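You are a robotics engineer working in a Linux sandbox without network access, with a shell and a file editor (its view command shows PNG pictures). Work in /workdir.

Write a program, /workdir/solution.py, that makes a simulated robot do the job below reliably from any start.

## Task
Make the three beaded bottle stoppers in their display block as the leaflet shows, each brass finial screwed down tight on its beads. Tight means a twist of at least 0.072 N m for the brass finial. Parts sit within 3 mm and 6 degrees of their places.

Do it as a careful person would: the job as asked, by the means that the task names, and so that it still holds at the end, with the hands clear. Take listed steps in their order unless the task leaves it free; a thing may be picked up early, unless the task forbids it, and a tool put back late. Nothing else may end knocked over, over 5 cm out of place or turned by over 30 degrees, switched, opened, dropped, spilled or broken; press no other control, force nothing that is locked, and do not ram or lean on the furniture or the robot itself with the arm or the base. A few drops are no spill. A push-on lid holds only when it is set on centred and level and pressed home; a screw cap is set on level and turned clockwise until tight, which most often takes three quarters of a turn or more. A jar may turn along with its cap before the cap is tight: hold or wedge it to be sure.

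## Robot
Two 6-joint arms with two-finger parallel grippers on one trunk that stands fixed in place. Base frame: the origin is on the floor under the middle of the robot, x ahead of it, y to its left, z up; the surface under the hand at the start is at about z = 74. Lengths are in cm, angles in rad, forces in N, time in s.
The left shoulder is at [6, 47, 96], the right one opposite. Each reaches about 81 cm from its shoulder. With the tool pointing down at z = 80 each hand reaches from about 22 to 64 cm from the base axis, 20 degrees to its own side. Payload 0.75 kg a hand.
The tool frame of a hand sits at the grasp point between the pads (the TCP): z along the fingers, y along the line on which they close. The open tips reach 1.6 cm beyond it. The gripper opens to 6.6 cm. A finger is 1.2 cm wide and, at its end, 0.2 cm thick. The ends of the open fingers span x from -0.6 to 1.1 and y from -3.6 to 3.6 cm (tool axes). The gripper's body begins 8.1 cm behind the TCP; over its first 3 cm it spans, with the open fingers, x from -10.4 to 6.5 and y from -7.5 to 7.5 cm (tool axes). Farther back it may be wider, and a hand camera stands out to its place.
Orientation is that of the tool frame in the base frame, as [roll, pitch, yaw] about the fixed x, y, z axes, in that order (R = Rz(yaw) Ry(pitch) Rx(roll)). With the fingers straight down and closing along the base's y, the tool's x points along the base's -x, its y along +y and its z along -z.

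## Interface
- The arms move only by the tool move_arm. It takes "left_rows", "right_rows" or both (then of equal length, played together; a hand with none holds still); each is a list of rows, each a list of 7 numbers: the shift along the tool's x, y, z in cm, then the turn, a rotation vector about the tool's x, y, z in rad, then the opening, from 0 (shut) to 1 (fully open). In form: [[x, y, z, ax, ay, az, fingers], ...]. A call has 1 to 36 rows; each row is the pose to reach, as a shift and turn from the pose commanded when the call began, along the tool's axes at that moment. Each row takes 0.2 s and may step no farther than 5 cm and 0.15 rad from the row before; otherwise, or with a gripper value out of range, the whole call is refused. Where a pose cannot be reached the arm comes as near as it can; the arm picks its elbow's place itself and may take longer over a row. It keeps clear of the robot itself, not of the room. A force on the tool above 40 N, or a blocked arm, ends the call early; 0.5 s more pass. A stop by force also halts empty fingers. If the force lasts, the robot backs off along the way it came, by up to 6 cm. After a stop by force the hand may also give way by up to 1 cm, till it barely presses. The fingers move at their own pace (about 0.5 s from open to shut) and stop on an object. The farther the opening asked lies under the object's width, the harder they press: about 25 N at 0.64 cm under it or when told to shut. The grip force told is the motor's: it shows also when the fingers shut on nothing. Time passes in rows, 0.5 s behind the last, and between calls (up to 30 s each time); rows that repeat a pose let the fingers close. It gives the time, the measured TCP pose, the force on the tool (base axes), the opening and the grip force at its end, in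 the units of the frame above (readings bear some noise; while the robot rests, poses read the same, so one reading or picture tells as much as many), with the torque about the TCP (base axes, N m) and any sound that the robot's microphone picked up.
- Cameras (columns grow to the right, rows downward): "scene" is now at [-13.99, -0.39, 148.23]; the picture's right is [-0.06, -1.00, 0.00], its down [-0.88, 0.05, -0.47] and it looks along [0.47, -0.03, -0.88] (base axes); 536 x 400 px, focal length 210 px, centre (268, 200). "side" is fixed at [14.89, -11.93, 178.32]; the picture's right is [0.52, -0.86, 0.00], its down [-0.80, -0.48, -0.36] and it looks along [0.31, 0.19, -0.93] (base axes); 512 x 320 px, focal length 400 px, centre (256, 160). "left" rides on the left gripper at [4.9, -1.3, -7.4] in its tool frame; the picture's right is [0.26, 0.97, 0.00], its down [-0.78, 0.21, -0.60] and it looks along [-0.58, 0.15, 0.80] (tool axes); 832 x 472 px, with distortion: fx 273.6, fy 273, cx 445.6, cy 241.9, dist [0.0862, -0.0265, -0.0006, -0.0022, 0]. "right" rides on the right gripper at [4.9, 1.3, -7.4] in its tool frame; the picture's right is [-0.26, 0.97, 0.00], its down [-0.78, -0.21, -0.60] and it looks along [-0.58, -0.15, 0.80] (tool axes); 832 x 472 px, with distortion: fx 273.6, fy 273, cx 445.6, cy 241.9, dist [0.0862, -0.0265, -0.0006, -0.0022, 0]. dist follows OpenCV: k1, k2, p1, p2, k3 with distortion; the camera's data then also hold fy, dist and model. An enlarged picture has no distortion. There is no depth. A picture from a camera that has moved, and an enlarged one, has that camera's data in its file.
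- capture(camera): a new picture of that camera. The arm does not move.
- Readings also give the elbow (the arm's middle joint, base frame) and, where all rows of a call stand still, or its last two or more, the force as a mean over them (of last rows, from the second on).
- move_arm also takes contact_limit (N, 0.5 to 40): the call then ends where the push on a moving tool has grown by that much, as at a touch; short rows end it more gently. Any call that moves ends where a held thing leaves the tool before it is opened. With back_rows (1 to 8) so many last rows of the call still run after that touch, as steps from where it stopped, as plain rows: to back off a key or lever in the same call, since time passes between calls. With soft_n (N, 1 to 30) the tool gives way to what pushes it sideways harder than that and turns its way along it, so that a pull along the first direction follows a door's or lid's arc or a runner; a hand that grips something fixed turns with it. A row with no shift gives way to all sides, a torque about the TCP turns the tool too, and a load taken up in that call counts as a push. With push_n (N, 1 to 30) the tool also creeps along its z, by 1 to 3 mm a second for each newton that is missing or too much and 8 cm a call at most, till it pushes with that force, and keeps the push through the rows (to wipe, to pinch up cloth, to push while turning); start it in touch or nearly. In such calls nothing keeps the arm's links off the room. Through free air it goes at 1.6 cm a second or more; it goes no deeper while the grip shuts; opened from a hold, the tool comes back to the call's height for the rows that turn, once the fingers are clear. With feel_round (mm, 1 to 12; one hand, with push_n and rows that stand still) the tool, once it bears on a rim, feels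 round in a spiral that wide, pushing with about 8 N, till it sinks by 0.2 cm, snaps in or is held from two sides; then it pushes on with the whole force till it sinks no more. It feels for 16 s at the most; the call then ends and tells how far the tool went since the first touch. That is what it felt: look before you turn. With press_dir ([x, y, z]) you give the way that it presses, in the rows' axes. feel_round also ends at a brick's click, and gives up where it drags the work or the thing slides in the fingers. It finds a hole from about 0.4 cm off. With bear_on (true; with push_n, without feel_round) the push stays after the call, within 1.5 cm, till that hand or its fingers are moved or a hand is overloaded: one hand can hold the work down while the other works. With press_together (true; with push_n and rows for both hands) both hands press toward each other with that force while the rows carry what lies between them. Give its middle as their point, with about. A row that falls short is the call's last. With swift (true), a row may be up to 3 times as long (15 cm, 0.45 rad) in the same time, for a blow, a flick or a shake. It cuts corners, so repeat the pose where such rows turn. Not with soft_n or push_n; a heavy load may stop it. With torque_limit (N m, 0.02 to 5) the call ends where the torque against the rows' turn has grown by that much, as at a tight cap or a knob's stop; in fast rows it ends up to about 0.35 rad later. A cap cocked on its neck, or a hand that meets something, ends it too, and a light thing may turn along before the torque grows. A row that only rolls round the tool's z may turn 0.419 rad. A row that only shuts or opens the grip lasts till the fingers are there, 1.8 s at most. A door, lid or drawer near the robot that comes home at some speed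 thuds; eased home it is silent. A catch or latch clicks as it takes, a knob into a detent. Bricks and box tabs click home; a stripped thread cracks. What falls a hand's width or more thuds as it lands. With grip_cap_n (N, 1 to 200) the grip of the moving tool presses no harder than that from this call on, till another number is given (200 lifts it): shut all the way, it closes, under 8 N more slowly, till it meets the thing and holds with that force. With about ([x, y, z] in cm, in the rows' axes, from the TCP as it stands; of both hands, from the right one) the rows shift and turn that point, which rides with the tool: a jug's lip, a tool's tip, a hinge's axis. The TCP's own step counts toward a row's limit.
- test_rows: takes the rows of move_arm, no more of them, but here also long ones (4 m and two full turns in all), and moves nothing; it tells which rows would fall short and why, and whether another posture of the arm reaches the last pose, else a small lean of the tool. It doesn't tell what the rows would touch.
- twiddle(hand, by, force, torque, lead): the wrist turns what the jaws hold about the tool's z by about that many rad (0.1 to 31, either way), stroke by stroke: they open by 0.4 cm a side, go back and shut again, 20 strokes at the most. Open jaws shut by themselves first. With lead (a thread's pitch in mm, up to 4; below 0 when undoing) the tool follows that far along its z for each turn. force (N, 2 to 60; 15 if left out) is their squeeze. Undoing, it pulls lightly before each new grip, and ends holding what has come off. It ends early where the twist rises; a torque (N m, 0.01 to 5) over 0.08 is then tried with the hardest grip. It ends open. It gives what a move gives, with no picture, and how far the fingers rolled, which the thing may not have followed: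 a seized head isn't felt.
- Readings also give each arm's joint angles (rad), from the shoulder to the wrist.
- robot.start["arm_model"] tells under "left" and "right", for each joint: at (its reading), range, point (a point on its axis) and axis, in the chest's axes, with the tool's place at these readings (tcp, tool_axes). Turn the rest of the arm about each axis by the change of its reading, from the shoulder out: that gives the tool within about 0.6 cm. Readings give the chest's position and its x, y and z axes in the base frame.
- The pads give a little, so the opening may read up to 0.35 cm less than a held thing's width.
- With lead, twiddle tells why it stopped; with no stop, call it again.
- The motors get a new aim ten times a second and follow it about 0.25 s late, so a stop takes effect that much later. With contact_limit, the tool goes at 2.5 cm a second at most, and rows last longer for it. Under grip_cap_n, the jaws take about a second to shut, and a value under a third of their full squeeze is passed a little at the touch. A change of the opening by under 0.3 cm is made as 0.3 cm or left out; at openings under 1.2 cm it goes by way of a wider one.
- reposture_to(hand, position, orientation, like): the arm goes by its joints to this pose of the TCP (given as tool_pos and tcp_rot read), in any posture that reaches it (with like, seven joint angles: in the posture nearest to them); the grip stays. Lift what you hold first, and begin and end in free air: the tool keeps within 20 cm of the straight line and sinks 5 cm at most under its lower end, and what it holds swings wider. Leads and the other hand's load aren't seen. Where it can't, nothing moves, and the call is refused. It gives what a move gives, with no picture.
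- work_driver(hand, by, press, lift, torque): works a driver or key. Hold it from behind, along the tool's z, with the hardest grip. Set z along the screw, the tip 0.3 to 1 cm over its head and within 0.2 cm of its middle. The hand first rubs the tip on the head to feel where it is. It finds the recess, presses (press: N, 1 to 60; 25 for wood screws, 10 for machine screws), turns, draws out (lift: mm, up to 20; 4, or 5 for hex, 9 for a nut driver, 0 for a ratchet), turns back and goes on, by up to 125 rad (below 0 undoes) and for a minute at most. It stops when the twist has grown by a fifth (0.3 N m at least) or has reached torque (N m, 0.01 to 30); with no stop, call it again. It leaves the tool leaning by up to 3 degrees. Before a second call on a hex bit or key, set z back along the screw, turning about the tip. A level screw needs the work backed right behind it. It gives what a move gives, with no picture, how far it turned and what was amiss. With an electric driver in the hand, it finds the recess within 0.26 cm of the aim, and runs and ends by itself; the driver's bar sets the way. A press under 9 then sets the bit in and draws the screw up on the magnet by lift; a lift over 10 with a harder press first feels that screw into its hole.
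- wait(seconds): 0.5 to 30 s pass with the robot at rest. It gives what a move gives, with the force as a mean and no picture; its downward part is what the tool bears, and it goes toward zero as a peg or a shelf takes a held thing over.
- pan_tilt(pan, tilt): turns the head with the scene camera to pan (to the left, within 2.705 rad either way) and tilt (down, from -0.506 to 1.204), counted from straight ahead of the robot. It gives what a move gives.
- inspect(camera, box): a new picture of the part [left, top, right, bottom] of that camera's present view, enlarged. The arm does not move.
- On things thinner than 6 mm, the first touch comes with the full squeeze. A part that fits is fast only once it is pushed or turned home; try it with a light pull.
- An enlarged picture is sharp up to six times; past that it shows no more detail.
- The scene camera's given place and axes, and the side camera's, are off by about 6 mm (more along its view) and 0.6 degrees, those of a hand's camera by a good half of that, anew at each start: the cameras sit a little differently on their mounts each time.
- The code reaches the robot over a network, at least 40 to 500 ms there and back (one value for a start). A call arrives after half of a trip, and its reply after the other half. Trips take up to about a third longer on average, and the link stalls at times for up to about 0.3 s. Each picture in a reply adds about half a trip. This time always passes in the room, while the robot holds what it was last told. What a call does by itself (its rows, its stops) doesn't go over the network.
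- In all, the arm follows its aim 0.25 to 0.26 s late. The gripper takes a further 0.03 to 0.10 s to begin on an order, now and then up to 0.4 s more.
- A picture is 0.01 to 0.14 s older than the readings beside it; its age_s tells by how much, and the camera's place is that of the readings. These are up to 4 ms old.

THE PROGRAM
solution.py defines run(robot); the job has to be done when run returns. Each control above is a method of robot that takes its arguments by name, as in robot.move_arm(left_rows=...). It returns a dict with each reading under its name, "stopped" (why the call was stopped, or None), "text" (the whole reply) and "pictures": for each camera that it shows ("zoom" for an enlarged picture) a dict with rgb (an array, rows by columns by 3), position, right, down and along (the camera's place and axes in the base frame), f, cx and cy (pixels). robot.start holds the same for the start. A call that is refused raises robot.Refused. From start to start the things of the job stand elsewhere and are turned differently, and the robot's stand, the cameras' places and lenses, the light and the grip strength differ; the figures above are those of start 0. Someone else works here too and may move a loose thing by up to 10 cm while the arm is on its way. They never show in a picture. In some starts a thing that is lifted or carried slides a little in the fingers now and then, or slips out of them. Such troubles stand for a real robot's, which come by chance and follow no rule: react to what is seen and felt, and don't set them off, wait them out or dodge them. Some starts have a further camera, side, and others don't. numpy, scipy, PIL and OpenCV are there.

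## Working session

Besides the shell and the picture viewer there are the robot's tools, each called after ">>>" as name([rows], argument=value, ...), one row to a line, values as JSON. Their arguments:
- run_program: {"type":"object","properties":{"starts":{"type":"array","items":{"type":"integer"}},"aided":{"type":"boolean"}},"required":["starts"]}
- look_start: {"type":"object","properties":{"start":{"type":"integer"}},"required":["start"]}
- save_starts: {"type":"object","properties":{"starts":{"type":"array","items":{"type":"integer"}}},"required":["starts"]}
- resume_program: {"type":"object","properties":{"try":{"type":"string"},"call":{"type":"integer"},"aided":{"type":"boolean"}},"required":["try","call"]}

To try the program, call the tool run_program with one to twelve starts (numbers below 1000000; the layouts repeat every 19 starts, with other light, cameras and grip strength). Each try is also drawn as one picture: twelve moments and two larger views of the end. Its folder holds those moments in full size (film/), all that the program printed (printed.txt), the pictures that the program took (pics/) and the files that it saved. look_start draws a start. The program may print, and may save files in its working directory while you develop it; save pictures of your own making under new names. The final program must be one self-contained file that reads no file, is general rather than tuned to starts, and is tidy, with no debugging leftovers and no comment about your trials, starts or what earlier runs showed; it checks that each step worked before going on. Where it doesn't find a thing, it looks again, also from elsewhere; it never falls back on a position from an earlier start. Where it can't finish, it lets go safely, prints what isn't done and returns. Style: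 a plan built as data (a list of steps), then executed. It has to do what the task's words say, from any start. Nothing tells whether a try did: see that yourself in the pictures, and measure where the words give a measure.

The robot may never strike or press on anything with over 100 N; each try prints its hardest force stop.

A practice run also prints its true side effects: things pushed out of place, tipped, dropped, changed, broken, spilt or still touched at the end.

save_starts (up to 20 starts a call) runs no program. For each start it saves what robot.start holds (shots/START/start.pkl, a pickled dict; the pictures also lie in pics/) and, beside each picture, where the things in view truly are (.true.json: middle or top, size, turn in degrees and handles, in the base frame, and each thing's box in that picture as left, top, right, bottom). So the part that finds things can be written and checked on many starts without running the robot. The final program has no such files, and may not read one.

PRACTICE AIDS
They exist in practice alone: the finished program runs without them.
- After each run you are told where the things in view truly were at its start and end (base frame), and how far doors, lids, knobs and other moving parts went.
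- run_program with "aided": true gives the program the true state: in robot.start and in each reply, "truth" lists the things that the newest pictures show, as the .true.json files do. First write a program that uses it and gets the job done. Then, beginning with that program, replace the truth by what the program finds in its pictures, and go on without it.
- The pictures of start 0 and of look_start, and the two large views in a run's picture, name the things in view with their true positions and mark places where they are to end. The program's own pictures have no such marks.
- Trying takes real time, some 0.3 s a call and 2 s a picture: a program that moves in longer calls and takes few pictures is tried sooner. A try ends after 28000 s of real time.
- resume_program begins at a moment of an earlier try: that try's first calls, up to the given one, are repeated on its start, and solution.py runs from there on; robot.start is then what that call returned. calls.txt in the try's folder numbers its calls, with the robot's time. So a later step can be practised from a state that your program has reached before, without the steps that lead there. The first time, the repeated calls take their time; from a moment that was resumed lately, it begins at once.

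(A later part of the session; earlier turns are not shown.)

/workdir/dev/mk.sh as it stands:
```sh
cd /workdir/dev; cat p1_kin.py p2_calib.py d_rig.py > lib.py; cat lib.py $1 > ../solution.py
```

```bash
cd /workdir/src; wc -l *.py; cat mk.sh; cat i_skills.py
```

```text
   272 a_base.py
   117 b_calib.py
   153 c_shapes.py
     8 ck.py
   145 d_fit.py
    66 dv.py
   212 e_room.py
     5 ed.py
     2 env.py
   142 f_cell.py
   215 g_sight.py
   163 h_planner.py
   451 i_skills.py
   106 j_plan.py
    36 mock.py
    88 spy.py
    13 t1.py
    21 t10.py
    23 t11.py
    12 t12.py
    15 t13.py
     7 t14.py
    27 t15.py
    18 t16.py
     7 t17.py
     4 t18.py
    11 t19.py
    24 t2.py
     9 t20.py
     7 t21.py
    11 t22.py
    10 t23.py
    21 t24.py
    11 t25.py
     8 t26.py
     9 t27.py
    15 t28.py
    30 t3.py
     5 t4.py
    14 t5.py
    38 t6.py
    19 t7.py
    17 t8.py
    17 t9.py
    17 t_kin.py
    38 x1.py
     1 x2.py
    20 x3.py
    35 x4.py
  2715 total
cd /workdir/src; cat a_base.py b_calib.py c_shapes.py d_fit.py e_room.py f_cell.py $(ls g_*.py h_*.py i_*.py j_*.py 2>/dev/null) "$@" > ../solution.py


# ------------------------------------------------------------ looking around

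# Places of the left hand (x, y, z, heading, lean), mirrored for the right one.
SURVEY = [(30, 36, 92, -15, -20), (32, 42, 96, -5, -25), (42, 54, 92, 20, -25), (48, 50, 94, 45, -25),
          (49, 48, 95, 30, 15), (44, 49, 97, -50, -25), (57, 28, 96, -95, 15), (53, 17, 96, -100, 15),
          (38, 26, 96, -75, 10), (46, 20, 92, -60, 40), (40, 10, 94, -50, 30), (42, 4, 97, -45, 20),
          (36, 0, 95, -20, 60), (44, 14, 99, -30, 50), (44, 26, 100, -15, 25), (28, 22, 90, 10, 25),
          (34, 12, 102, 25, 5), (30, 4, 92, -10, 15), (26, 10, 96, -55, -10), (32, 18, 98, -20, 0)]


class Scout:
    """Finds the things with the hands' cameras, and again when they are not where they were."""

    def __init__(self, cell):
        self.cell = cell

    def stations(self, vary):
        """The survey's places as arms and joint angles, a little varied if so asked."""
        found = []
        for arm, place in itertools.product(self.cell.arms, SURVEY):
            with suppress(Trouble):
                found.append((arm, self.cell.station(arm, *(place + vary * np.random.uniform(-1, 1, 5) * [2, 3, 2, 10, 5]))))
        return found

    def tour(self, stations):
        """Pictures from those of the stations that are clear."""
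        cell, views = self.cell, []
        for arm, goal in stations:
            if cell.obstacles(arm, parked=True).gaps(arm.balls(goal, FULL_OPEN)).min() > 1.5:
                with suppress(Trouble):
                    cell.travel(arm, goal, FULL_OPEN)
                    views.append(arm.look())
        if len(views) < 2:
            raise Trouble("the arms can't get about to look")
        return views

    def survey(self, vary):
        """Calibrate the arms and find everything. Gives the leaflet's beads for each hole."""
        cell, views = self.cell, self.tour(self.stations(vary))
        points, _ = calibrate(views, {arm.hand: arm.kinematics for arm in cell.arms})
        for arm in cell.arms:
            arm.target = arm.joints
        block = find_block(views)
        board = find_board(views, block.p[2] + BLOCK.bottom)
        table = Pose(board.p + BOARD.bottom * UP)
        cell.leaflet = find_leaflet(views, points, block, table.p[2])
        cell.block, cell.board, cell.table, cell.fixtures = block, board, table, []
        find_parts(cell, views)
        cell.fixtures = [(REST, part.pose) for part in cell.parts if part.shape is STEM and part.pose is not None]
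        return read_leaflet(views, cell.leaflet, cell.parts)

    def search(self, part):
        """Look for a part near the place where it was last seen, and then everywhere."""
        def distance(station):
            camera = station[0].camera_at(station[1])
            return norm(camera.p - part.last_seen) * (1.5 - unit(part.last_seen - camera.p) @ camera.axis)

        if part.last_seen is not None:
            stations = self.stations(False)
            limit = sorted(map(distance, stations))[6]
            find_parts(self.cell, self.tour([station for station in stations if distance(station) < limit]))
        if part.pose is None:
            self.recount()
        if part.pose is None:
            raise Trouble(f"the {part} is nowhere to be seen")

    def recount(self):
        """Find the block, with what stands in it, and all loose parts anew."""
        cell, views = self.cell, self.tour(self.stations(True))
        block = find_block(views)
        shifted = norm(block.place(HOLES) - cell.block.place(HOLES)).max() > 0.5
        for part in cell.parts:
            if part.hole is None:
                part.lose()
            elif shifted:
                part.pose = block @ cell.block.inverse() @ part.pose
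        cell.block = block if shifted else cell.block
        find_parts(cell, views)

    def examine(self, arm, part):
        """Take a close look at a loose part. If it turns out to be another of its colour, the two are swapped."""
        cell, place, span = self.cell, part.pose.p, part.shape.radius + 0.8
        view = arm.look(part.pose.place(corners_of((-2.2, 2.2), (-2.2, 2.2), (-span, span))))
        looker, ground = Looker([view], place, span, cell.screens([part])), cell.ground(place)
        fits = []
        for other in cell.parts:
            if other is part and part.shape is STEM:
                fits.append((*recognise(looker, STEM, [part.pose], 0.4, 1), part))
            elif other is part or (other.colour == part.colour and other.shape is not part.shape and other.hole is None):
                guesses = [other.shape.standing(place, axes, ground) for axes in other.shape.attitudes]
                score, pose = recognise(looker, other.shape, guesses, 0.3, 4)
                fits.append((score - 0.12 * (other is not part), pose, other))
        score, pose, seen = max(fits, key=lambda fit: fit[0])
        note("examine", part, [(round(f[0], 2), str(f[2])) for f in fits], pose.p, pose.p - place, pose.axis)  #DEV
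        shot(view, [(seen.shape, pose)], f"{part} {score:.2f}", cell.screens([part]))  #DEV
        if score < 0.3:
            part.lose()
            raise Trouble(f"the {part} is not where it was")
        part.pose, seen.pose = seen.pose, pose
        if seen is not part:
            raise Trouble(f"that is the {seen} and not the {part}")

    def look_at(self, arms, hole, top):
        """Pictures of what stands in a hole, up to that point."""
        ends = np.array([self.cell.block.place(HOLES[hole]), top])
        return [arm.look((ends[:, None] + corners_of(*[(-1.8, 1.8)] * 3)).reshape(-1, 3)) for arm in arms]

    def compare(self, views, hole, shape, guess, modes):
        """Fit a part in the pictures, after laying each of them onto what stands in the hole already.

        Gives the fit of that base in the first picture, and the part's.
        """
        cell, stack = self.cell, [part for part in self.cell.stack(hole) if part.shape.seat < shape.seat]
        foot, mouth = cell.block.place(HOLES[hole]), cell.mouth(hole, shape)
        screens = [thing for thing in cell.screens(cell.stack(hole)) if stack or thing[0] is not BLOCK] + views[0].screens
        if stack:
            base = [(COLLAR, stack[0].pose), (ROD, stack[0].pose)] + [(part.shape, part.pose) for part in stack[1:]]
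            pivot, play, radius = stack[0].pose.place(STEM.bottom * UP), spread([0.02, 0.02, 0.1], 0.2), 4.5
        else:
            base, pivot, play, radius = [(BLOCK, cell.block)], foot, spread([0, 0, 0.005], 0.2), 8
        fits = [Looker([view], (foot + mouth) / 2, radius, screens + [(shape, guess)]).fit(base, pivot, play) for view in views]
        if max(fit.score for fit in fits) < 0.25:
            raise Astray(f"the {base[0][0].name} is not where it was")
        marks = [fit.motion.place(mouth) for fit in fits]
        note("   base", [(round(fit.score, 2), mark - mouth) for fit, mark in zip(fits, marks)])  #DEV
        for view, mark in zip(views, marks):
            view.pose = view.pose.shifted(marks[0] - mark)
        placed = [(body, fits[0].motion @ pose) for body, pose in base]
        fit = Looker(views, guess.p, shape.radius + 0.8, screens + placed).fit([(shape, guess)], guess.p, modes)
        note("   part", round(fit.score, 2), guess.gap_to(fit.motion @ guess) * np.repeat([57.3, 1], 3))  #DEV
        for view, base_fit in zip(views, fits): shot(view, placed + [(shape, fit.motion @ guess)], f"{base_fit.score:.2f} {fit.score:.2f}", screens)  #DEV
        return fits[0], fit

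    def read_turn(self, view, hole):
        """How far collar and cube have turned clockwise together since they were last seen."""
        stack, changes = self.cell.stack(hole), []
        for part, shape, period in ((stack[0], COLLAR, np.pi / 3), (stack[1], CUBE, np.pi / 2)):
            middle, fits = part.pose.place(shape.bodies[0].middle), []
            looker = Looker([view], middle, 2.5, self.cell.screens([part]))
            for turn in np.arange(4) * period / 4:
                guess = Pose(part.pose.p, about(2, turn))
                fit = looker.fit([(shape, guess)], middle, spread([0, 0, 0.12], 0.15))
                fits.append((fit.score, heading_of((fit.motion @ guess).R[:, 0])))
            score, heading = max(fits)
            changes.append((heading_of(part.pose.R[:, 0]) - heading, period))
            part.pose = Pose(part.pose.p, about(2, heading))
            note("   turn", shape.name, [(round(s, 2), round(h / DEG)) for s, h in fits])  #DEV
        turns = np.arange(-20, 160) * DEG
        return turns[sum(wrap(turns - change, period) ** 2 for change, period in changes).argmin()]


# ------------------------------------------------------------------ handling

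class Fitter:
    """Picks parts up, lays them down, and puts them into the holes and onto the rods."""

    def __init__(self, cell, scout):
        self.cell, self.scout, self.held, self.widths = cell, scout, None, {}

    def plan(self, part, hole, whim, begun=()):
        way = Planner(self.cell, part, hole, whim).best(begun)[1]
        if way is None:
            raise Trouble(f"there is no way to move the {part}")
        note("way", part, show(way))  #DEV
        return way

    def carry(self, part, hole, whim):
        """Bring a part to its seat in a hole or, without one, to a free spot."""
        for _ in range(5):
            put = self.pick(part, hole, whim)
            if put.final and hole is not None:
                return self.insert(part, hole, put)
            self.lay_down(part, put)
            if put.final:
                return None
        raise Trouble(f"the {part} won't lie as it should")

    def pick(self, part, hole, whim):
        """Go to the part, look at it and lift it. Gives the reach with which to put it."""
        way = self.plan(part, hole, whim)
        for _ in range(3):
            self.cell.travel(way[0].arm, way[0].joints[1], way[0].opening(part.shape))
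            self.scout.examine(way[0].arm, part)
            way = self.plan(part, hole, whim)
            if way[0].is_near():
                break
        else:
            raise Trouble(f"no grip on the {part} holds up to a closer look")
        pick, arm = way[0], way[0].arm
        arm.width = pick.opening(part.shape)
        arm.line(pick.tool.shifted(-2.5 * pick.tool.axis), pick.tool)
        arm.settle(pick.tool)
        arm.grip(0)
        note("gripped", part, arm.opening, arm.pose.local(part.pose.p), pick.grip.p)  #DEV
        part.lose()
        self.held, arm.load = (part, pick), (part.shape, pick.grip)
        self.check_grip(arm, part)
        arm.line(pick.tool.raised(pick.lift))
        self.check_grip(arm, part)
        self.widths[part.shape] = arm.opening
        return way[1]

    def check_grip(self, arm, part):
        if not 0.72 * part.shape.width < arm.opening < part.shape.width + 0.3:
            raise Trouble(f"the {part} is not in the {arm.hand} hand")

    def let_go(self, arm, part, pose, opening):
        arm.grip(opening)
        part.pose, self.held, arm.load = pose, None, None
        tool = arm.kinematics.tool(arm.target)
        arm.line(tool.shifted(-STAND_OFF * tool.axis))

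    def lay_down(self, part, put):
        arm = put.arm
        self.cell.travel(arm, put.joints[2])
        arm.line(put.tool.raised(0.6))
        arm.line(put.tool, pace=0.3, free=False)
        self.check_grip(arm, part)
        self.let_go(arm, part, self.cell.laid(part.shape, put.part), put.opening(part.shape))

    def empty_hand(self):
        """Lay down what is still held after a trouble, or note where it was lost."""
        if self.held is None:
            return
        (part, pick), arm = self.held, self.held[1].arm
        place = (arm.pose @ arm.load[1]).p
        if arm.opening < 0.8:
            part.last_seen, self.held, arm.load = place, None, None
            return
        over_block = self.cell.ground(place) > self.cell.board.p[2] + 1
        clear = self.cell.mouth(1, part.shape)[2] + HOVER - part.shape.bottom if over_block else self.cell.board.p[2] + LIFT
        arm.line(arm.pose.raised(max(clear - place[2], 0)))
        self.lay_down(part, self.plan(part, None, 0.3, [pick])[1])

    def holding_at(self, arm, point):
        """The tool pose that holds its part upright, with the part's bottom at that point."""
        shape, grip = arm.load
        axes = (arm.pose @ grip).R
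        return Pose(point - shape.bottom * UP, swing(axes[:, 2], UP) @ axes) @ grip.inverse()

    def sight(self, arm, part, hole):
        """See how the part lies in the hand. Gives the place of the hole's mouth or of the rod's tip."""
        shape, held = part.shape, arm.pose @ arm.load[1]
        views = self.scout.look_at([arm, self.cell.other(arm)], hole, held.place(shape.top * UP))
        base, fit = self.scout.compare(views, hole, shape, held, spread([0.03, 0.08, 0.03], [0.25, 0.15, 0.25], arm.pose.R))
        if fit.score < 0.25:
            raise Trouble(f"the {part} does not lie in the hand as it should")
        arm.load = shape, arm.pose.inverse() @ fit.motion @ held
        return base.motion.place(self.cell.mouth(hole, shape))

    def line_up(self, arm, part, hole):
        """Hover until the pictures show the part upright over its mouth, which is given."""
        for _ in range(4):
            mouth = self.sight(arm, part, hole)
            goal = self.holding_at(arm, mouth + HOVER * UP)
            gap = arm.pose.gap_to(goal)
            if norm(gap[:3]) < 0.12 and norm(gap[3:5]) < 0.9:
                return mouth
            arm.line(goal)
        raise Trouble(f"the {part} won't come into line")

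    def insert(self, part, hole, put):
        """Lower the part into the hole or onto the rod. Where it stands up on the rim, lift it and aim again."""
        cell, arm, shape = self.cell, put.arm, part.shape
        by_corners = shape is STEM and arm.opening > 2.72
        arm.load = shape, put.grip @ Pose(np.zeros(3), about(2, by_corners * np.pi / 6))
        cell.travel(arm, put.joints[2])
        for attempt in range(5):
            self.check_grip(arm, part)
            mouth = self.line_up(arm, part, hole) + 0.12 * (attempt > 1) * level(2.1 * attempt)
            above = self.holding_at(arm, mouth + 0.35 * UP)
            arm.line(above, pace=0.5)
            arm.settle(above, arm.load[1].place(shape.bottom * UP))
            check("above", arm, part, hole, arm.pose.gap_to(above)[3:])  #DEV
            if self.start_thread(arm, part, hole, mouth) if shape is FINIAL else self.slide_on(arm, part, hole, mouth):
                axes = rested(shape, arm.pose @ arm.load[1], 0.5).R
                part.hole, height = hole, release_of(shape) * (shape is FINIAL)
                self.let_go(arm, part, Pose(cell.seat(shape, hole), axes).raised(height), put.opening(shape))
                return self.confirm(arm, part)
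            arm.line(self.holding_at(arm, mouth + HOVER * UP))
        raise Trouble(f"the {part} won't go down")

    def lower(self, arm, point, pace):
        """Whether the held part's bottom got down to that point."""
        goal = self.holding_at(arm, point)
        arm.line(goal, pace=pace, free=False)
        note("   lowered", arm.pose.p - goal.p, arm.reading("force"))  #DEV
        return arm.pose.p[2] < goal.p[2] + 0.4

    def slide_on(self, arm, part, hole, mouth):
        shape = part.shape
        depth = (self.cell.mouth(hole, shape) - self.cell.seat(shape, hole))[2] - shape.bottom - release_of(shape)
        return self.lower(arm, mouth - 0.9 * UP, 0.4) and self.lower(arm, mouth - depth * UP, 0.8)

    def start_thread(self, arm, part, hole, mouth):
        """Set the finial on the rod and, if it sits there truly, give it a first turn."""
        self.lower(arm, mouth - 0.4 * UP, 0.25)
        tip = self.sight(arm, part, hole)
        held = arm.pose @ arm.load[1]
        miss = held.place(FINIAL.bottom * UP) - tip
        check("set on", arm, part, hole, miss)  #DEV
        if norm(miss[:2]) > 0.2:
            return False
        swing_of = Swing(self.cell, arm, arm.kinematics.tool(arm.target), held.p, hole)
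        swing_of.go(swing_of.last, free=False)
        check("turned", arm, part, hole, swing_of.last / DEG)  #DEV
        return True

    def confirm(self, arm, part):
        """See that the part has come to rest on its seat."""
        shape, guess = part.shape, part.pose
        views = self.scout.look_at([arm, self.cell.other(arm)], part.hole, guess.place(shape.top * UP))
        base, fit = self.scout.compare(views, part.hole, shape, guess, spread([0.02, 0.02, 0.15], [0.15, 0.15, 0.25]))
        pose = base.motion.inverse() @ fit.motion @ guess
        check("confirm", arm, part, part.hole, round(fit.score, 2), pose.p - guess.p)  #DEV
        if fit.score < 0.25 or abs(pose.p[2] - guess.p[2]) > 0.4:
            part.hole = None
            part.lose()
            raise Trouble(f"the {part} is not on its seat")
        part.pose = Pose(guess.p, about(2, heading_of(pose.R[:, 0])))


# ------------------------------------------------------------------ screwing



PIVOT_DEPTH = 9.0


class Swing:
    """A leaning hand that goes round the upright axis of a stopper, from the first angle clockwise to the last."""

    STEP = 7.5 * DEG

    def __init__(self, cell, arm, tool, centre, hole):
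        self.arm, self.tool, self.centre, self.angle = arm, tool, centre, 0.0
        obstacles = cell.obstacles(arm, cell.stack(hole), parked=True)
        self.first, self.last = (self.limit(obstacles, way * self.STEP) for way in (1, -1))

    def turn(self, angle):
        return moved(self.centre, np.r_[angle * UP, 0, 0, 0])

    def limit(self, obstacles, step):
        kinematics, last = self.arm.kinematics, None
        for count in range(11):
            pose = self.turn(count * step) @ self.tool
            q = kinematics.solve(pose, EASY_JOINTS if last is None else last)
            if (q is None or kinematics.spare(pose) < 1 or (last is not None and abs(q - last).max() > 0.5)
                    or room_for(obstacles, self.arm, q, FINIAL.width + JAW_PLAY) < 0.6):
                break
            last, reached = q, count * step
        return 0.0 if last is None else reached

    def go(self, angle, wedge=(0.0, 0.0), free=True):
        """Swing to that angle. The wedge tilts the stopper along the line of the jaws and pushes along the fingers."""
        angles = np.linspace(self.angle, angle, int(abs(angle - self.angle) / self.STEP + 0.99) + 1)
        tilt = wedge[0] * self.arm.side * np.cross(UP, self.tool.R[:, 1])
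        tool = moved(self.centre - PIVOT_DEPTH * UP, np.r_[tilt, wedge[1] * self.tool.axis]) @ self.tool
        self.angle = angle
        self.arm.follow(self.arm.trace([self.turn(a) @ tool for a in angles[len(angles) > 1:]]), free)


class Turner:
    """Screws a finial down in strokes, since the arms can't reach it from straight above."""

    def __init__(self, cell, scout, widths):
        self.cell, self.scout, self.widths, self.swing = cell, scout, widths, None

    def come_to(self, hole):
        """Bring the open hand with the widest swing to the finial."""
        cell, pose, swings = self.cell, self.cell.stack(hole)[-1].pose, []
        for arm, lean in itertools.product(cell.arms, np.array([30, 40, 50]) * DEG):
            tool = hand_at(FINIAL, pose, aim(heading_of(pose.p - arm.kinematics.shoulder), lean))
            swing = Swing(cell, arm, tool, pose.p, hole)
            swings.append(((swing.first - swing.last) * (2 - lean), swing))
        width, swing = max(swings, key=lambda found: found[0])
        note("swings", [(s.arm.hand, round(s.first / DEG), round(s.last / DEG)) for _, s in swings], swing.arm.hand, swing.tool.axis)  #DEV
        if width < 0.8:
            raise Trouble("no hand can turn the finial")
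        self.swing, tool = swing, swing.tool
        cell.travel(swing.arm, swing.arm.solve(tool.shifted(-STAND_OFF * tool.axis), EASY_JOINTS), FINIAL.width + JAW_PLAY)
        self.watch(hole, [swing.arm, cell.other(swing.arm)])
        swing.go(0.0)

    def watch(self, hole, arms):
        """Aim the swing at the finial. Gives the gap under it, and how far the stem has turned along."""
        swing, finial = self.swing, self.cell.stack(hole)[-1]
        views = self.scout.look_at(arms, hole, finial.pose.p)
        followed = self.scout.read_turn(views[0], hole)
        base, fit = self.scout.compare(views, hole, FINIAL, finial.pose, spread(0, [0.15, 0.15, 0.25]))
        if fit.score < 0.25:
            finial.hole = None
            finial.lose()
            raise Trouble("the finial has come off")
        seen, seat = fit.motion.place(finial.pose.p), self.cell.seat(FINIAL, hole)
        gap = (base.motion.inverse().place(seen) - seat)[2]
        finial.pose = Pose(seat).raised(np.clip(gap, 0, release_of(FINIAL)))
        swing.tool, swing.centre = swing.tool.shifted(seen - swing.centre), seen
        check("watch", swing.arm, finial, hole, "gap %.2f followed %.0f" % (gap, followed / DEG), seen - seat)  #DEV
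        return gap, followed

    def take_hold(self):
        """Shut the jaws on the finial's knurl. The opening tells if they are on the barrel below or on the dome."""
        swing, arm = self.swing, self.swing.arm
        for _ in range(4):
            arm.settle(swing.turn(swing.angle) @ swing.tool)
            arm.grip(0)
            excess = arm.opening - self.widths[FINIAL]
            note("   hold", arm.opening, round(excess, 2))  #DEV
            if abs(excess) < 0.09:
                return
            arm.grip(FINIAL.width + JAW_PLAY)
            swing.tool = swing.tool.raised(0.15 * np.sign(excess))
        raise Trouble("the jaws find no hold on the finial")

    def stroke(self, angle, wedge=np.zeros(3)):
        """Turn the finial clockwise by that angle, pushing it aside by the wedge, and swing back open."""
        swing = self.swing
        self.take_hold()
        if wedge.any():
            swing.go(swing.angle, wedge, free=False)
        swing.go(swing.angle - angle, wedge, free=False)
        if wedge.any():
            swing.go(swing.angle, free=False)
        swing.arm.grip(FINIAL.width + JAW_PLAY)
        swing.go(swing.angle + angle)

    def run_down(self, hole):
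        """Turn until the finial bears on the beads and takes the stem along."""
        self.come_to(hole)
        swing, turned = self.swing, 0.0
        swing.go(swing.first)
        self.watch(hole, [swing.arm])
        while turned < 10 * 2 * np.pi:
            self.stroke(swing.first - swing.last)
            turned += swing.first - swing.last
            gap, followed = self.watch(hole, [swing.arm])
            if gap < 0.15 and followed > 0.5 * (swing.first - swing.last):
                return
        raise Trouble("the finial does not come down")

    def tighten(self, hole):
        pass

    def leave(self):
        arm = self.swing.arm
        self.swing.go(0.0)
        tool = arm.kinematics.tool(arm.target)
        arm.line(tool.shifted(-STAND_OFF * tool.axis))
```

```bash
cd /workdir/src; cat j_plan.py spy.py x4.py x2.py
```

```text
# ------------------------------------------------------------------ the plan

HOLE_NAMES = ("left", "middle", "right")
BEADS = {CUBE: ("teal", "purple", "pink"), ROUND: ("white", "yellow", "blue"), BARREL: ("pink", "teal", "white")}


@dataclass
class Step:
    """An action of the job, with the hole that it serves and the parts that it may use."""
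    action: str
    hole: int = None
    parts: tuple = ()

    def __str__(self):
        words = [self.action.replace("_", " ")] + [f"the {part}" for part in self.parts[:1]]
        return " ".join(words + ([] if self.hole is None else [f"({HOLE_NAMES[self.hole]} stopper)"]))


def make_plan(parts, design):
    """The middle stopper comes first, as the outer ones would stand in its way."""
    stems, finials = ([part for part in parts if part.shape is shape] for shape in (STEM, FINIAL))
    plan = [Step("make_room")]
    for hole in (1, 0, 2):
        plan.append(Step("put_on", hole, tuple(stems)))
        plan += [Step("put_on", hole, (bead,)) for bead in design[hole]]
        plan += [Step("put_on", hole, tuple(finials)), Step("screw_down", hole)]
    return plan + [Step("stand_clear")]


class Job:
    """The actions of the plan, and what to do when one of them goes wrong."""

    def __init__(self, robot):
        parts = [Part(shape, colour) for shape, colours in BEADS.items() for colour in colours]
        parts += [Part(shape, colour) for shape, colour in 3 * [(STEM, "steel"), (FINIAL, "brass")]]
        self.cell = Cell(robot, parts)
        self.scout = Scout(self.cell)
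        self.fitter = Fitter(self.cell, self.scout)
        self.turner = Turner(self.cell, self.scout, self.fitter.widths)
        self.design = None

    def do(self, step, attempts=6):
        """Whether the step got done."""
        for attempt in range(attempts):
            try:
                getattr(self, step.action)(step, attempt)
                return True
            except Trouble as trouble:
                print(f"{step}: {trouble}")
                note("TROUBLE", step, trouble)  #DEV
                self.recover(trouble)
        return False

    def recover(self, trouble):
        """Get the hands empty and clear of the work."""
        for action in (self.fitter.empty_hand, self.cell.draw_back) + isinstance(trouble, Astray) * (self.scout.recount,):
            with suppress(Trouble):
                action()

    def look_round(self, step, attempt):
        for arm in self.cell.arms:
            arm.reposture(arm.joints)
        self.design = self.scout.survey(attempt > 0)

    def make_room(self, step, attempt):
        """Move the parts to free spots that the stoppers would cut off."""
        stoppers = [(shape, Pose(self.cell.seat(shape, hole))) for shape in (STEM, CUBE, ROUND, BARREL, FINIAL) for hole in range(3)]
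        for part in self.cell.parts:
            if part.pose is None:
                self.scout.search(part)
            if not Planner(self.cell, part, None, extra=stoppers).can_pick():
                self.fitter.carry(part, None, 0.3 * attempt)

    def put_on(self, step, attempt):
        """Put on whichever of the step's parts is easiest to bring there."""
        loose = [part for part in step.parts if part.hole is None]
        if all(part.pose is None for part in loose):
            self.scout.search(loose[0])
        loose = [part for part in loose if part.pose is not None]
        part = min(loose, key=lambda part: len(loose) > 1 and Planner(self.cell, part, step.hole).best()[0])
        self.fitter.carry(part, step.hole, 0.3 * attempt)

    def screw_down(self, step, attempt):
        self.turner.run_down(step.hole)
        self.turner.tighten(step.hole)
        self.turner.leave()

    def stand_clear(self, step, attempt):
        for arm in self.cell.arms:
            self.cell.park(arm)


def run(robot):
    job = Job(robot)
    if not job.do(Step("look_round"), attempts=3):
        print("Not done: no stopper is made, as the things could not be found.")
        return
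    undone = []
    for step in make_plan(job.cell.parts, job.design):
        given_up = step.hole is not None and any(other.hole == step.hole for other in undone)
        if given_up or not job.do(step):
            undone.append(step)
    for step in undone:
        print(f"Not done: {step}.")


# ================= development wrapper
import pickle as _pk, time as _tm, traceback as _tb, os as _os, builtins as _bi
np.set_printoptions(precision=2, suppress=True, linewidth=200, legacy='1.25')
_LOG = open('log.txt', 'a', buffering=1)
def note(*a):
    _bi.print('%4d %6.1f' % (SPY.n, SPY.last['clock']), *a, file=_LOG)
def show(way): return ' '.join('%s%s(%d,%d)%s'%(r.arm.hand[0].upper() if i%2==0 else '>','' if i%2==0 or r.final else '@%.0f,%.0f'%tuple(r.part.p[:2]),round(np.degrees(heading_of(r.tool.R[:,1])-np.pi/2)+540)%360-180,round(np.degrees(r.lean)),'snug'*r.snug) for i,r in enumerate(way))
def shot(view, things, text, screens=()):
    img = view.rgb.copy()
    try:
        for u in outline(things, view, view.screens + list(screens), 300)[1]:
            cv2.circle(img, (int(round(u[0] * 16)), int(round(u[1] * 16))), 14, (255, 0, 0), -1, cv2.LINE_AA, 4)
    except Exception as e: text += str(e)
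    cv2.putText(img, f'{view.call} {text}', (4, 18), 0, .6, (255, 255, 0), 1, cv2.LINE_AA)
    _os.makedirs('shots', exist_ok=True); cv2.imwrite('shots/%04d.jpg' % view.call, img[..., ::-1])
def check(tag, arm, part, hole, *a):
    T = SPY.last.get('truth') or []; out = ''
    if T:
        p = JOB.cell.block.place(HOLES[hole]); mine = part.pose.p if part.pose is not None else (arm.pose @ arm.load[1]).p
        def near(name, at): return min([t for t in T if name in t['name']], key=lambda t: norm(np.array(t['centre']) - at), default=None)
        t, s = near(part.shape.name, mine), near('stem', p + 2 * UP)
        if t: out += ' | true %s yaw %s tilt %s' % (t['centre'], t['yaw'], t['tilt'])
        if s and s is not t: out += ' stem %s yaw %s tilt %s' % (s['centre'], s['yaw'], s['tilt'])
    note('  ', tag, *a, out)
class Spy:
    def __init__(s, robot, n=0):
        s.robot, s.start, s.Refused, s.log, s.events, s.n, s.last = robot, robot.start, robot.Refused, [], [], n, robot.start
        s.offset = n; s.log.append(('start', {}, s.strip(robot.start)))
    def strip(s, r):
        r = dict(r); r['pictures'] = {c: {k: v for k, v in p.items() if k != 'rgb'} for c, p in r.get('pictures', {}).items()}
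        return r
    def __getattr__(s, name):
        if name.startswith('__'): raise AttributeError(name)
        def f(**k):
            r = getattr(s.robot, name)(**k); s.n += 1
            s.log.append((name, k, s.strip(r))); s.last = {**s.last, **r}
            if r.get('stopped'): note('   !! stopped: %s' % r['stopped'])
            x = [l for l in r['text'].split('\n') if any(w in l for w in ('sound', 'hear', 'thud', 'crack', 'click', 'short'))]
            if x: note('   !!', x)
            return r
        return f
    def save(s):
        _pk.dump(dict(log=s.log, events=s.events, offset=s.offset), open('spy.pkl', 'wb'))
_look = Arm.look
def look(self, points=None):
    v = _look(self, points); v.call = SPY.n
    SPY.events.append(('view', SPY.n, self.hand, v.joints, self.kinematics.errors.copy(), self.opening, TAG[0]))
    return v
Arm.look = look
TAG = ['survey']
def _names(): return {id(v): k for k, v in globals().items() if isinstance(v, Shape) or (isinstance(v, type) and v.__module__ == Pose.__module__)}
class _P(_pk.Pickler):
    def persistent_id(s, o):
        if isinstance(o, Spy): return 'SPY'
        if isinstance(o, Shape) and o in FINGERS: return 'FINGERS[%d]' % FINGERS.index(o)
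        return s.names.get(id(o))
class _U(_pk.Unpickler):
    def persistent_load(s, k): return eval(k, globals())
def checkpoint(state, name):
    _os.makedirs('ck', exist_ok=True)
    with open('ck/%s.pkl' % name, 'wb') as f:
        p = _P(f); p.names = _names(); p.dump((SPY.n, state))
RESUME, STOP, EXPERIMENT = None, None, None
def run(robot):
    global SPY, JOB
    SPY = robot = Spy(robot); t0 = _tm.process_time()
    try:
        if RESUME:
            SPY.n, (job, plan, first, undone) = _U(open(RESUME, 'rb')).load(); JOB = job; SPY.offset = SPY.n
            if EXPERIMENT: return EXPERIMENT(job)
        else:
            JOB = job = Job(robot)
            if not job.do(Step("look_round"), attempts=3): return print('no survey')
            plan, first, undone = make_plan(job.cell.parts, job.design), 0, []
            note('design', [[str(p) for p in h] for h in job.design], 'block', job.cell.block.p)
            for p in job.cell.parts: note('  ', p, None if p.pose is None else (p.pose.p, p.pose.axis))
        for k in range(first, STOP or len(plan)):
            step = plan[k]; TAG[0] = str(step); note('==== STEP', k, step, 'cpu %.0f' % (_tm.process_time() - t0)); checkpoint((job, plan, k, undone), '%02d' % k)
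            given_up = step.hole is not None and any(other.hole == step.hole for other in undone)
            if given_up or not job.do(step): undone.append(step)
        note('==== END'); checkpoint((job, plan, k + 1, undone), '%02d' % (k + 1))
        for step in undone: print(f"Not done: {step}.")
    except BaseException:
        note(_tb.format_exc()); print(_tb.format_exc()[-600:])
    finally:
        SPY.save()
RESUME = '/workdir/runs/023_start42/ck/07.pkl'
class Meter:
    def __init__(s, job, hole): s.job, s.hole, s.rel, s.tot, s.sy, s.stot = job, hole, None, 0, None, 0
    def __call__(s, *tag):
        p = s.job.cell.block.place(HOLES[s.hole]); T = SPY.last['truth']; arm = s.job.turner.swing.arm
        f, st = (min([t for t in T if n in t['name']], key=lambda t: norm(np.array(t['centre']) - p)) for n in ('finial', 'stem'))
        b = [t['centre'] for t in T if 'block' in t['name']]
        rel = f['yaw'] - st['yaw']
        if s.rel is not None: s.tot -= wrap(rel - s.rel, 360); s.stot -= wrap(st['yaw'] - s.sy, 360)
        s.rel, s.sy = rel, st['yaw']
        note('M', *tag, 'net', s.tot, 'stem', s.stot, 'tilt', st['tilt'], f['centre'], b, 'open', arm.opening, arm.reading('finger_force'), 'F', arm.reading('force'), 'Tz', arm.reading('wrist_torque')[2])
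def wstroke(t, m, angle, wedge, limit=None, hold=True):
    sw = t.swing; sw.go(angle / 2)
    if hold: t.take_hold()
    sw.go(sw.angle, wedge, free=False)
    if limit: EXTRA['torque_limit'] = limit
    try: sw.go(-angle / 2, wedge, free=False)
    except Trouble: sw.angle = wrap(heading_of(sw.arm.pose.R[:, 1]) - heading_of(sw.tool.R[:, 1]))
    EXTRA.pop('torque_limit', 0)
    m('end', round(wedge[0] / DEG), wedge[1])
    sw.go(sw.angle, free=False); sw.arm.grip(FINIAL.width + JAW_PLAY)
def fine(t, m, wedge, way=1, hold=True):
    sw = t.swing; sw.go(22.5 * DEG * way)
    if hold: t.take_hold()
    sw.go(sw.angle, wedge, free=False); m('  a')
    for a in np.arange(17.5, -23, -5):
        sw.go(a * DEG * way, wedge, free=False); m('  s', round(np.array(sw.arm.reading('wrist_torque')) @ sw.arm.told.axis, 3))
    sw.go(sw.angle, free=False); sw.arm.grip(FINIAL.width + JAW_PLAY)
def EXPERIMENT(job):
    t = job.turner; t.come_to(1); m = Meter(job, 1); m('start')
    t.widths[FINIAL] = 1.48
    fine(t, m, (0, 0), 1, False); fine(t, m, (0, 0), -1, False)
    for _ in range(3): fine(t, m, (0, 1.0), -1)
    for _ in range(14): fine(t, m, (0, 1.05))
    for _ in range(5): fine(t, m, (0, 1.05), -1)
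STOP=7
```

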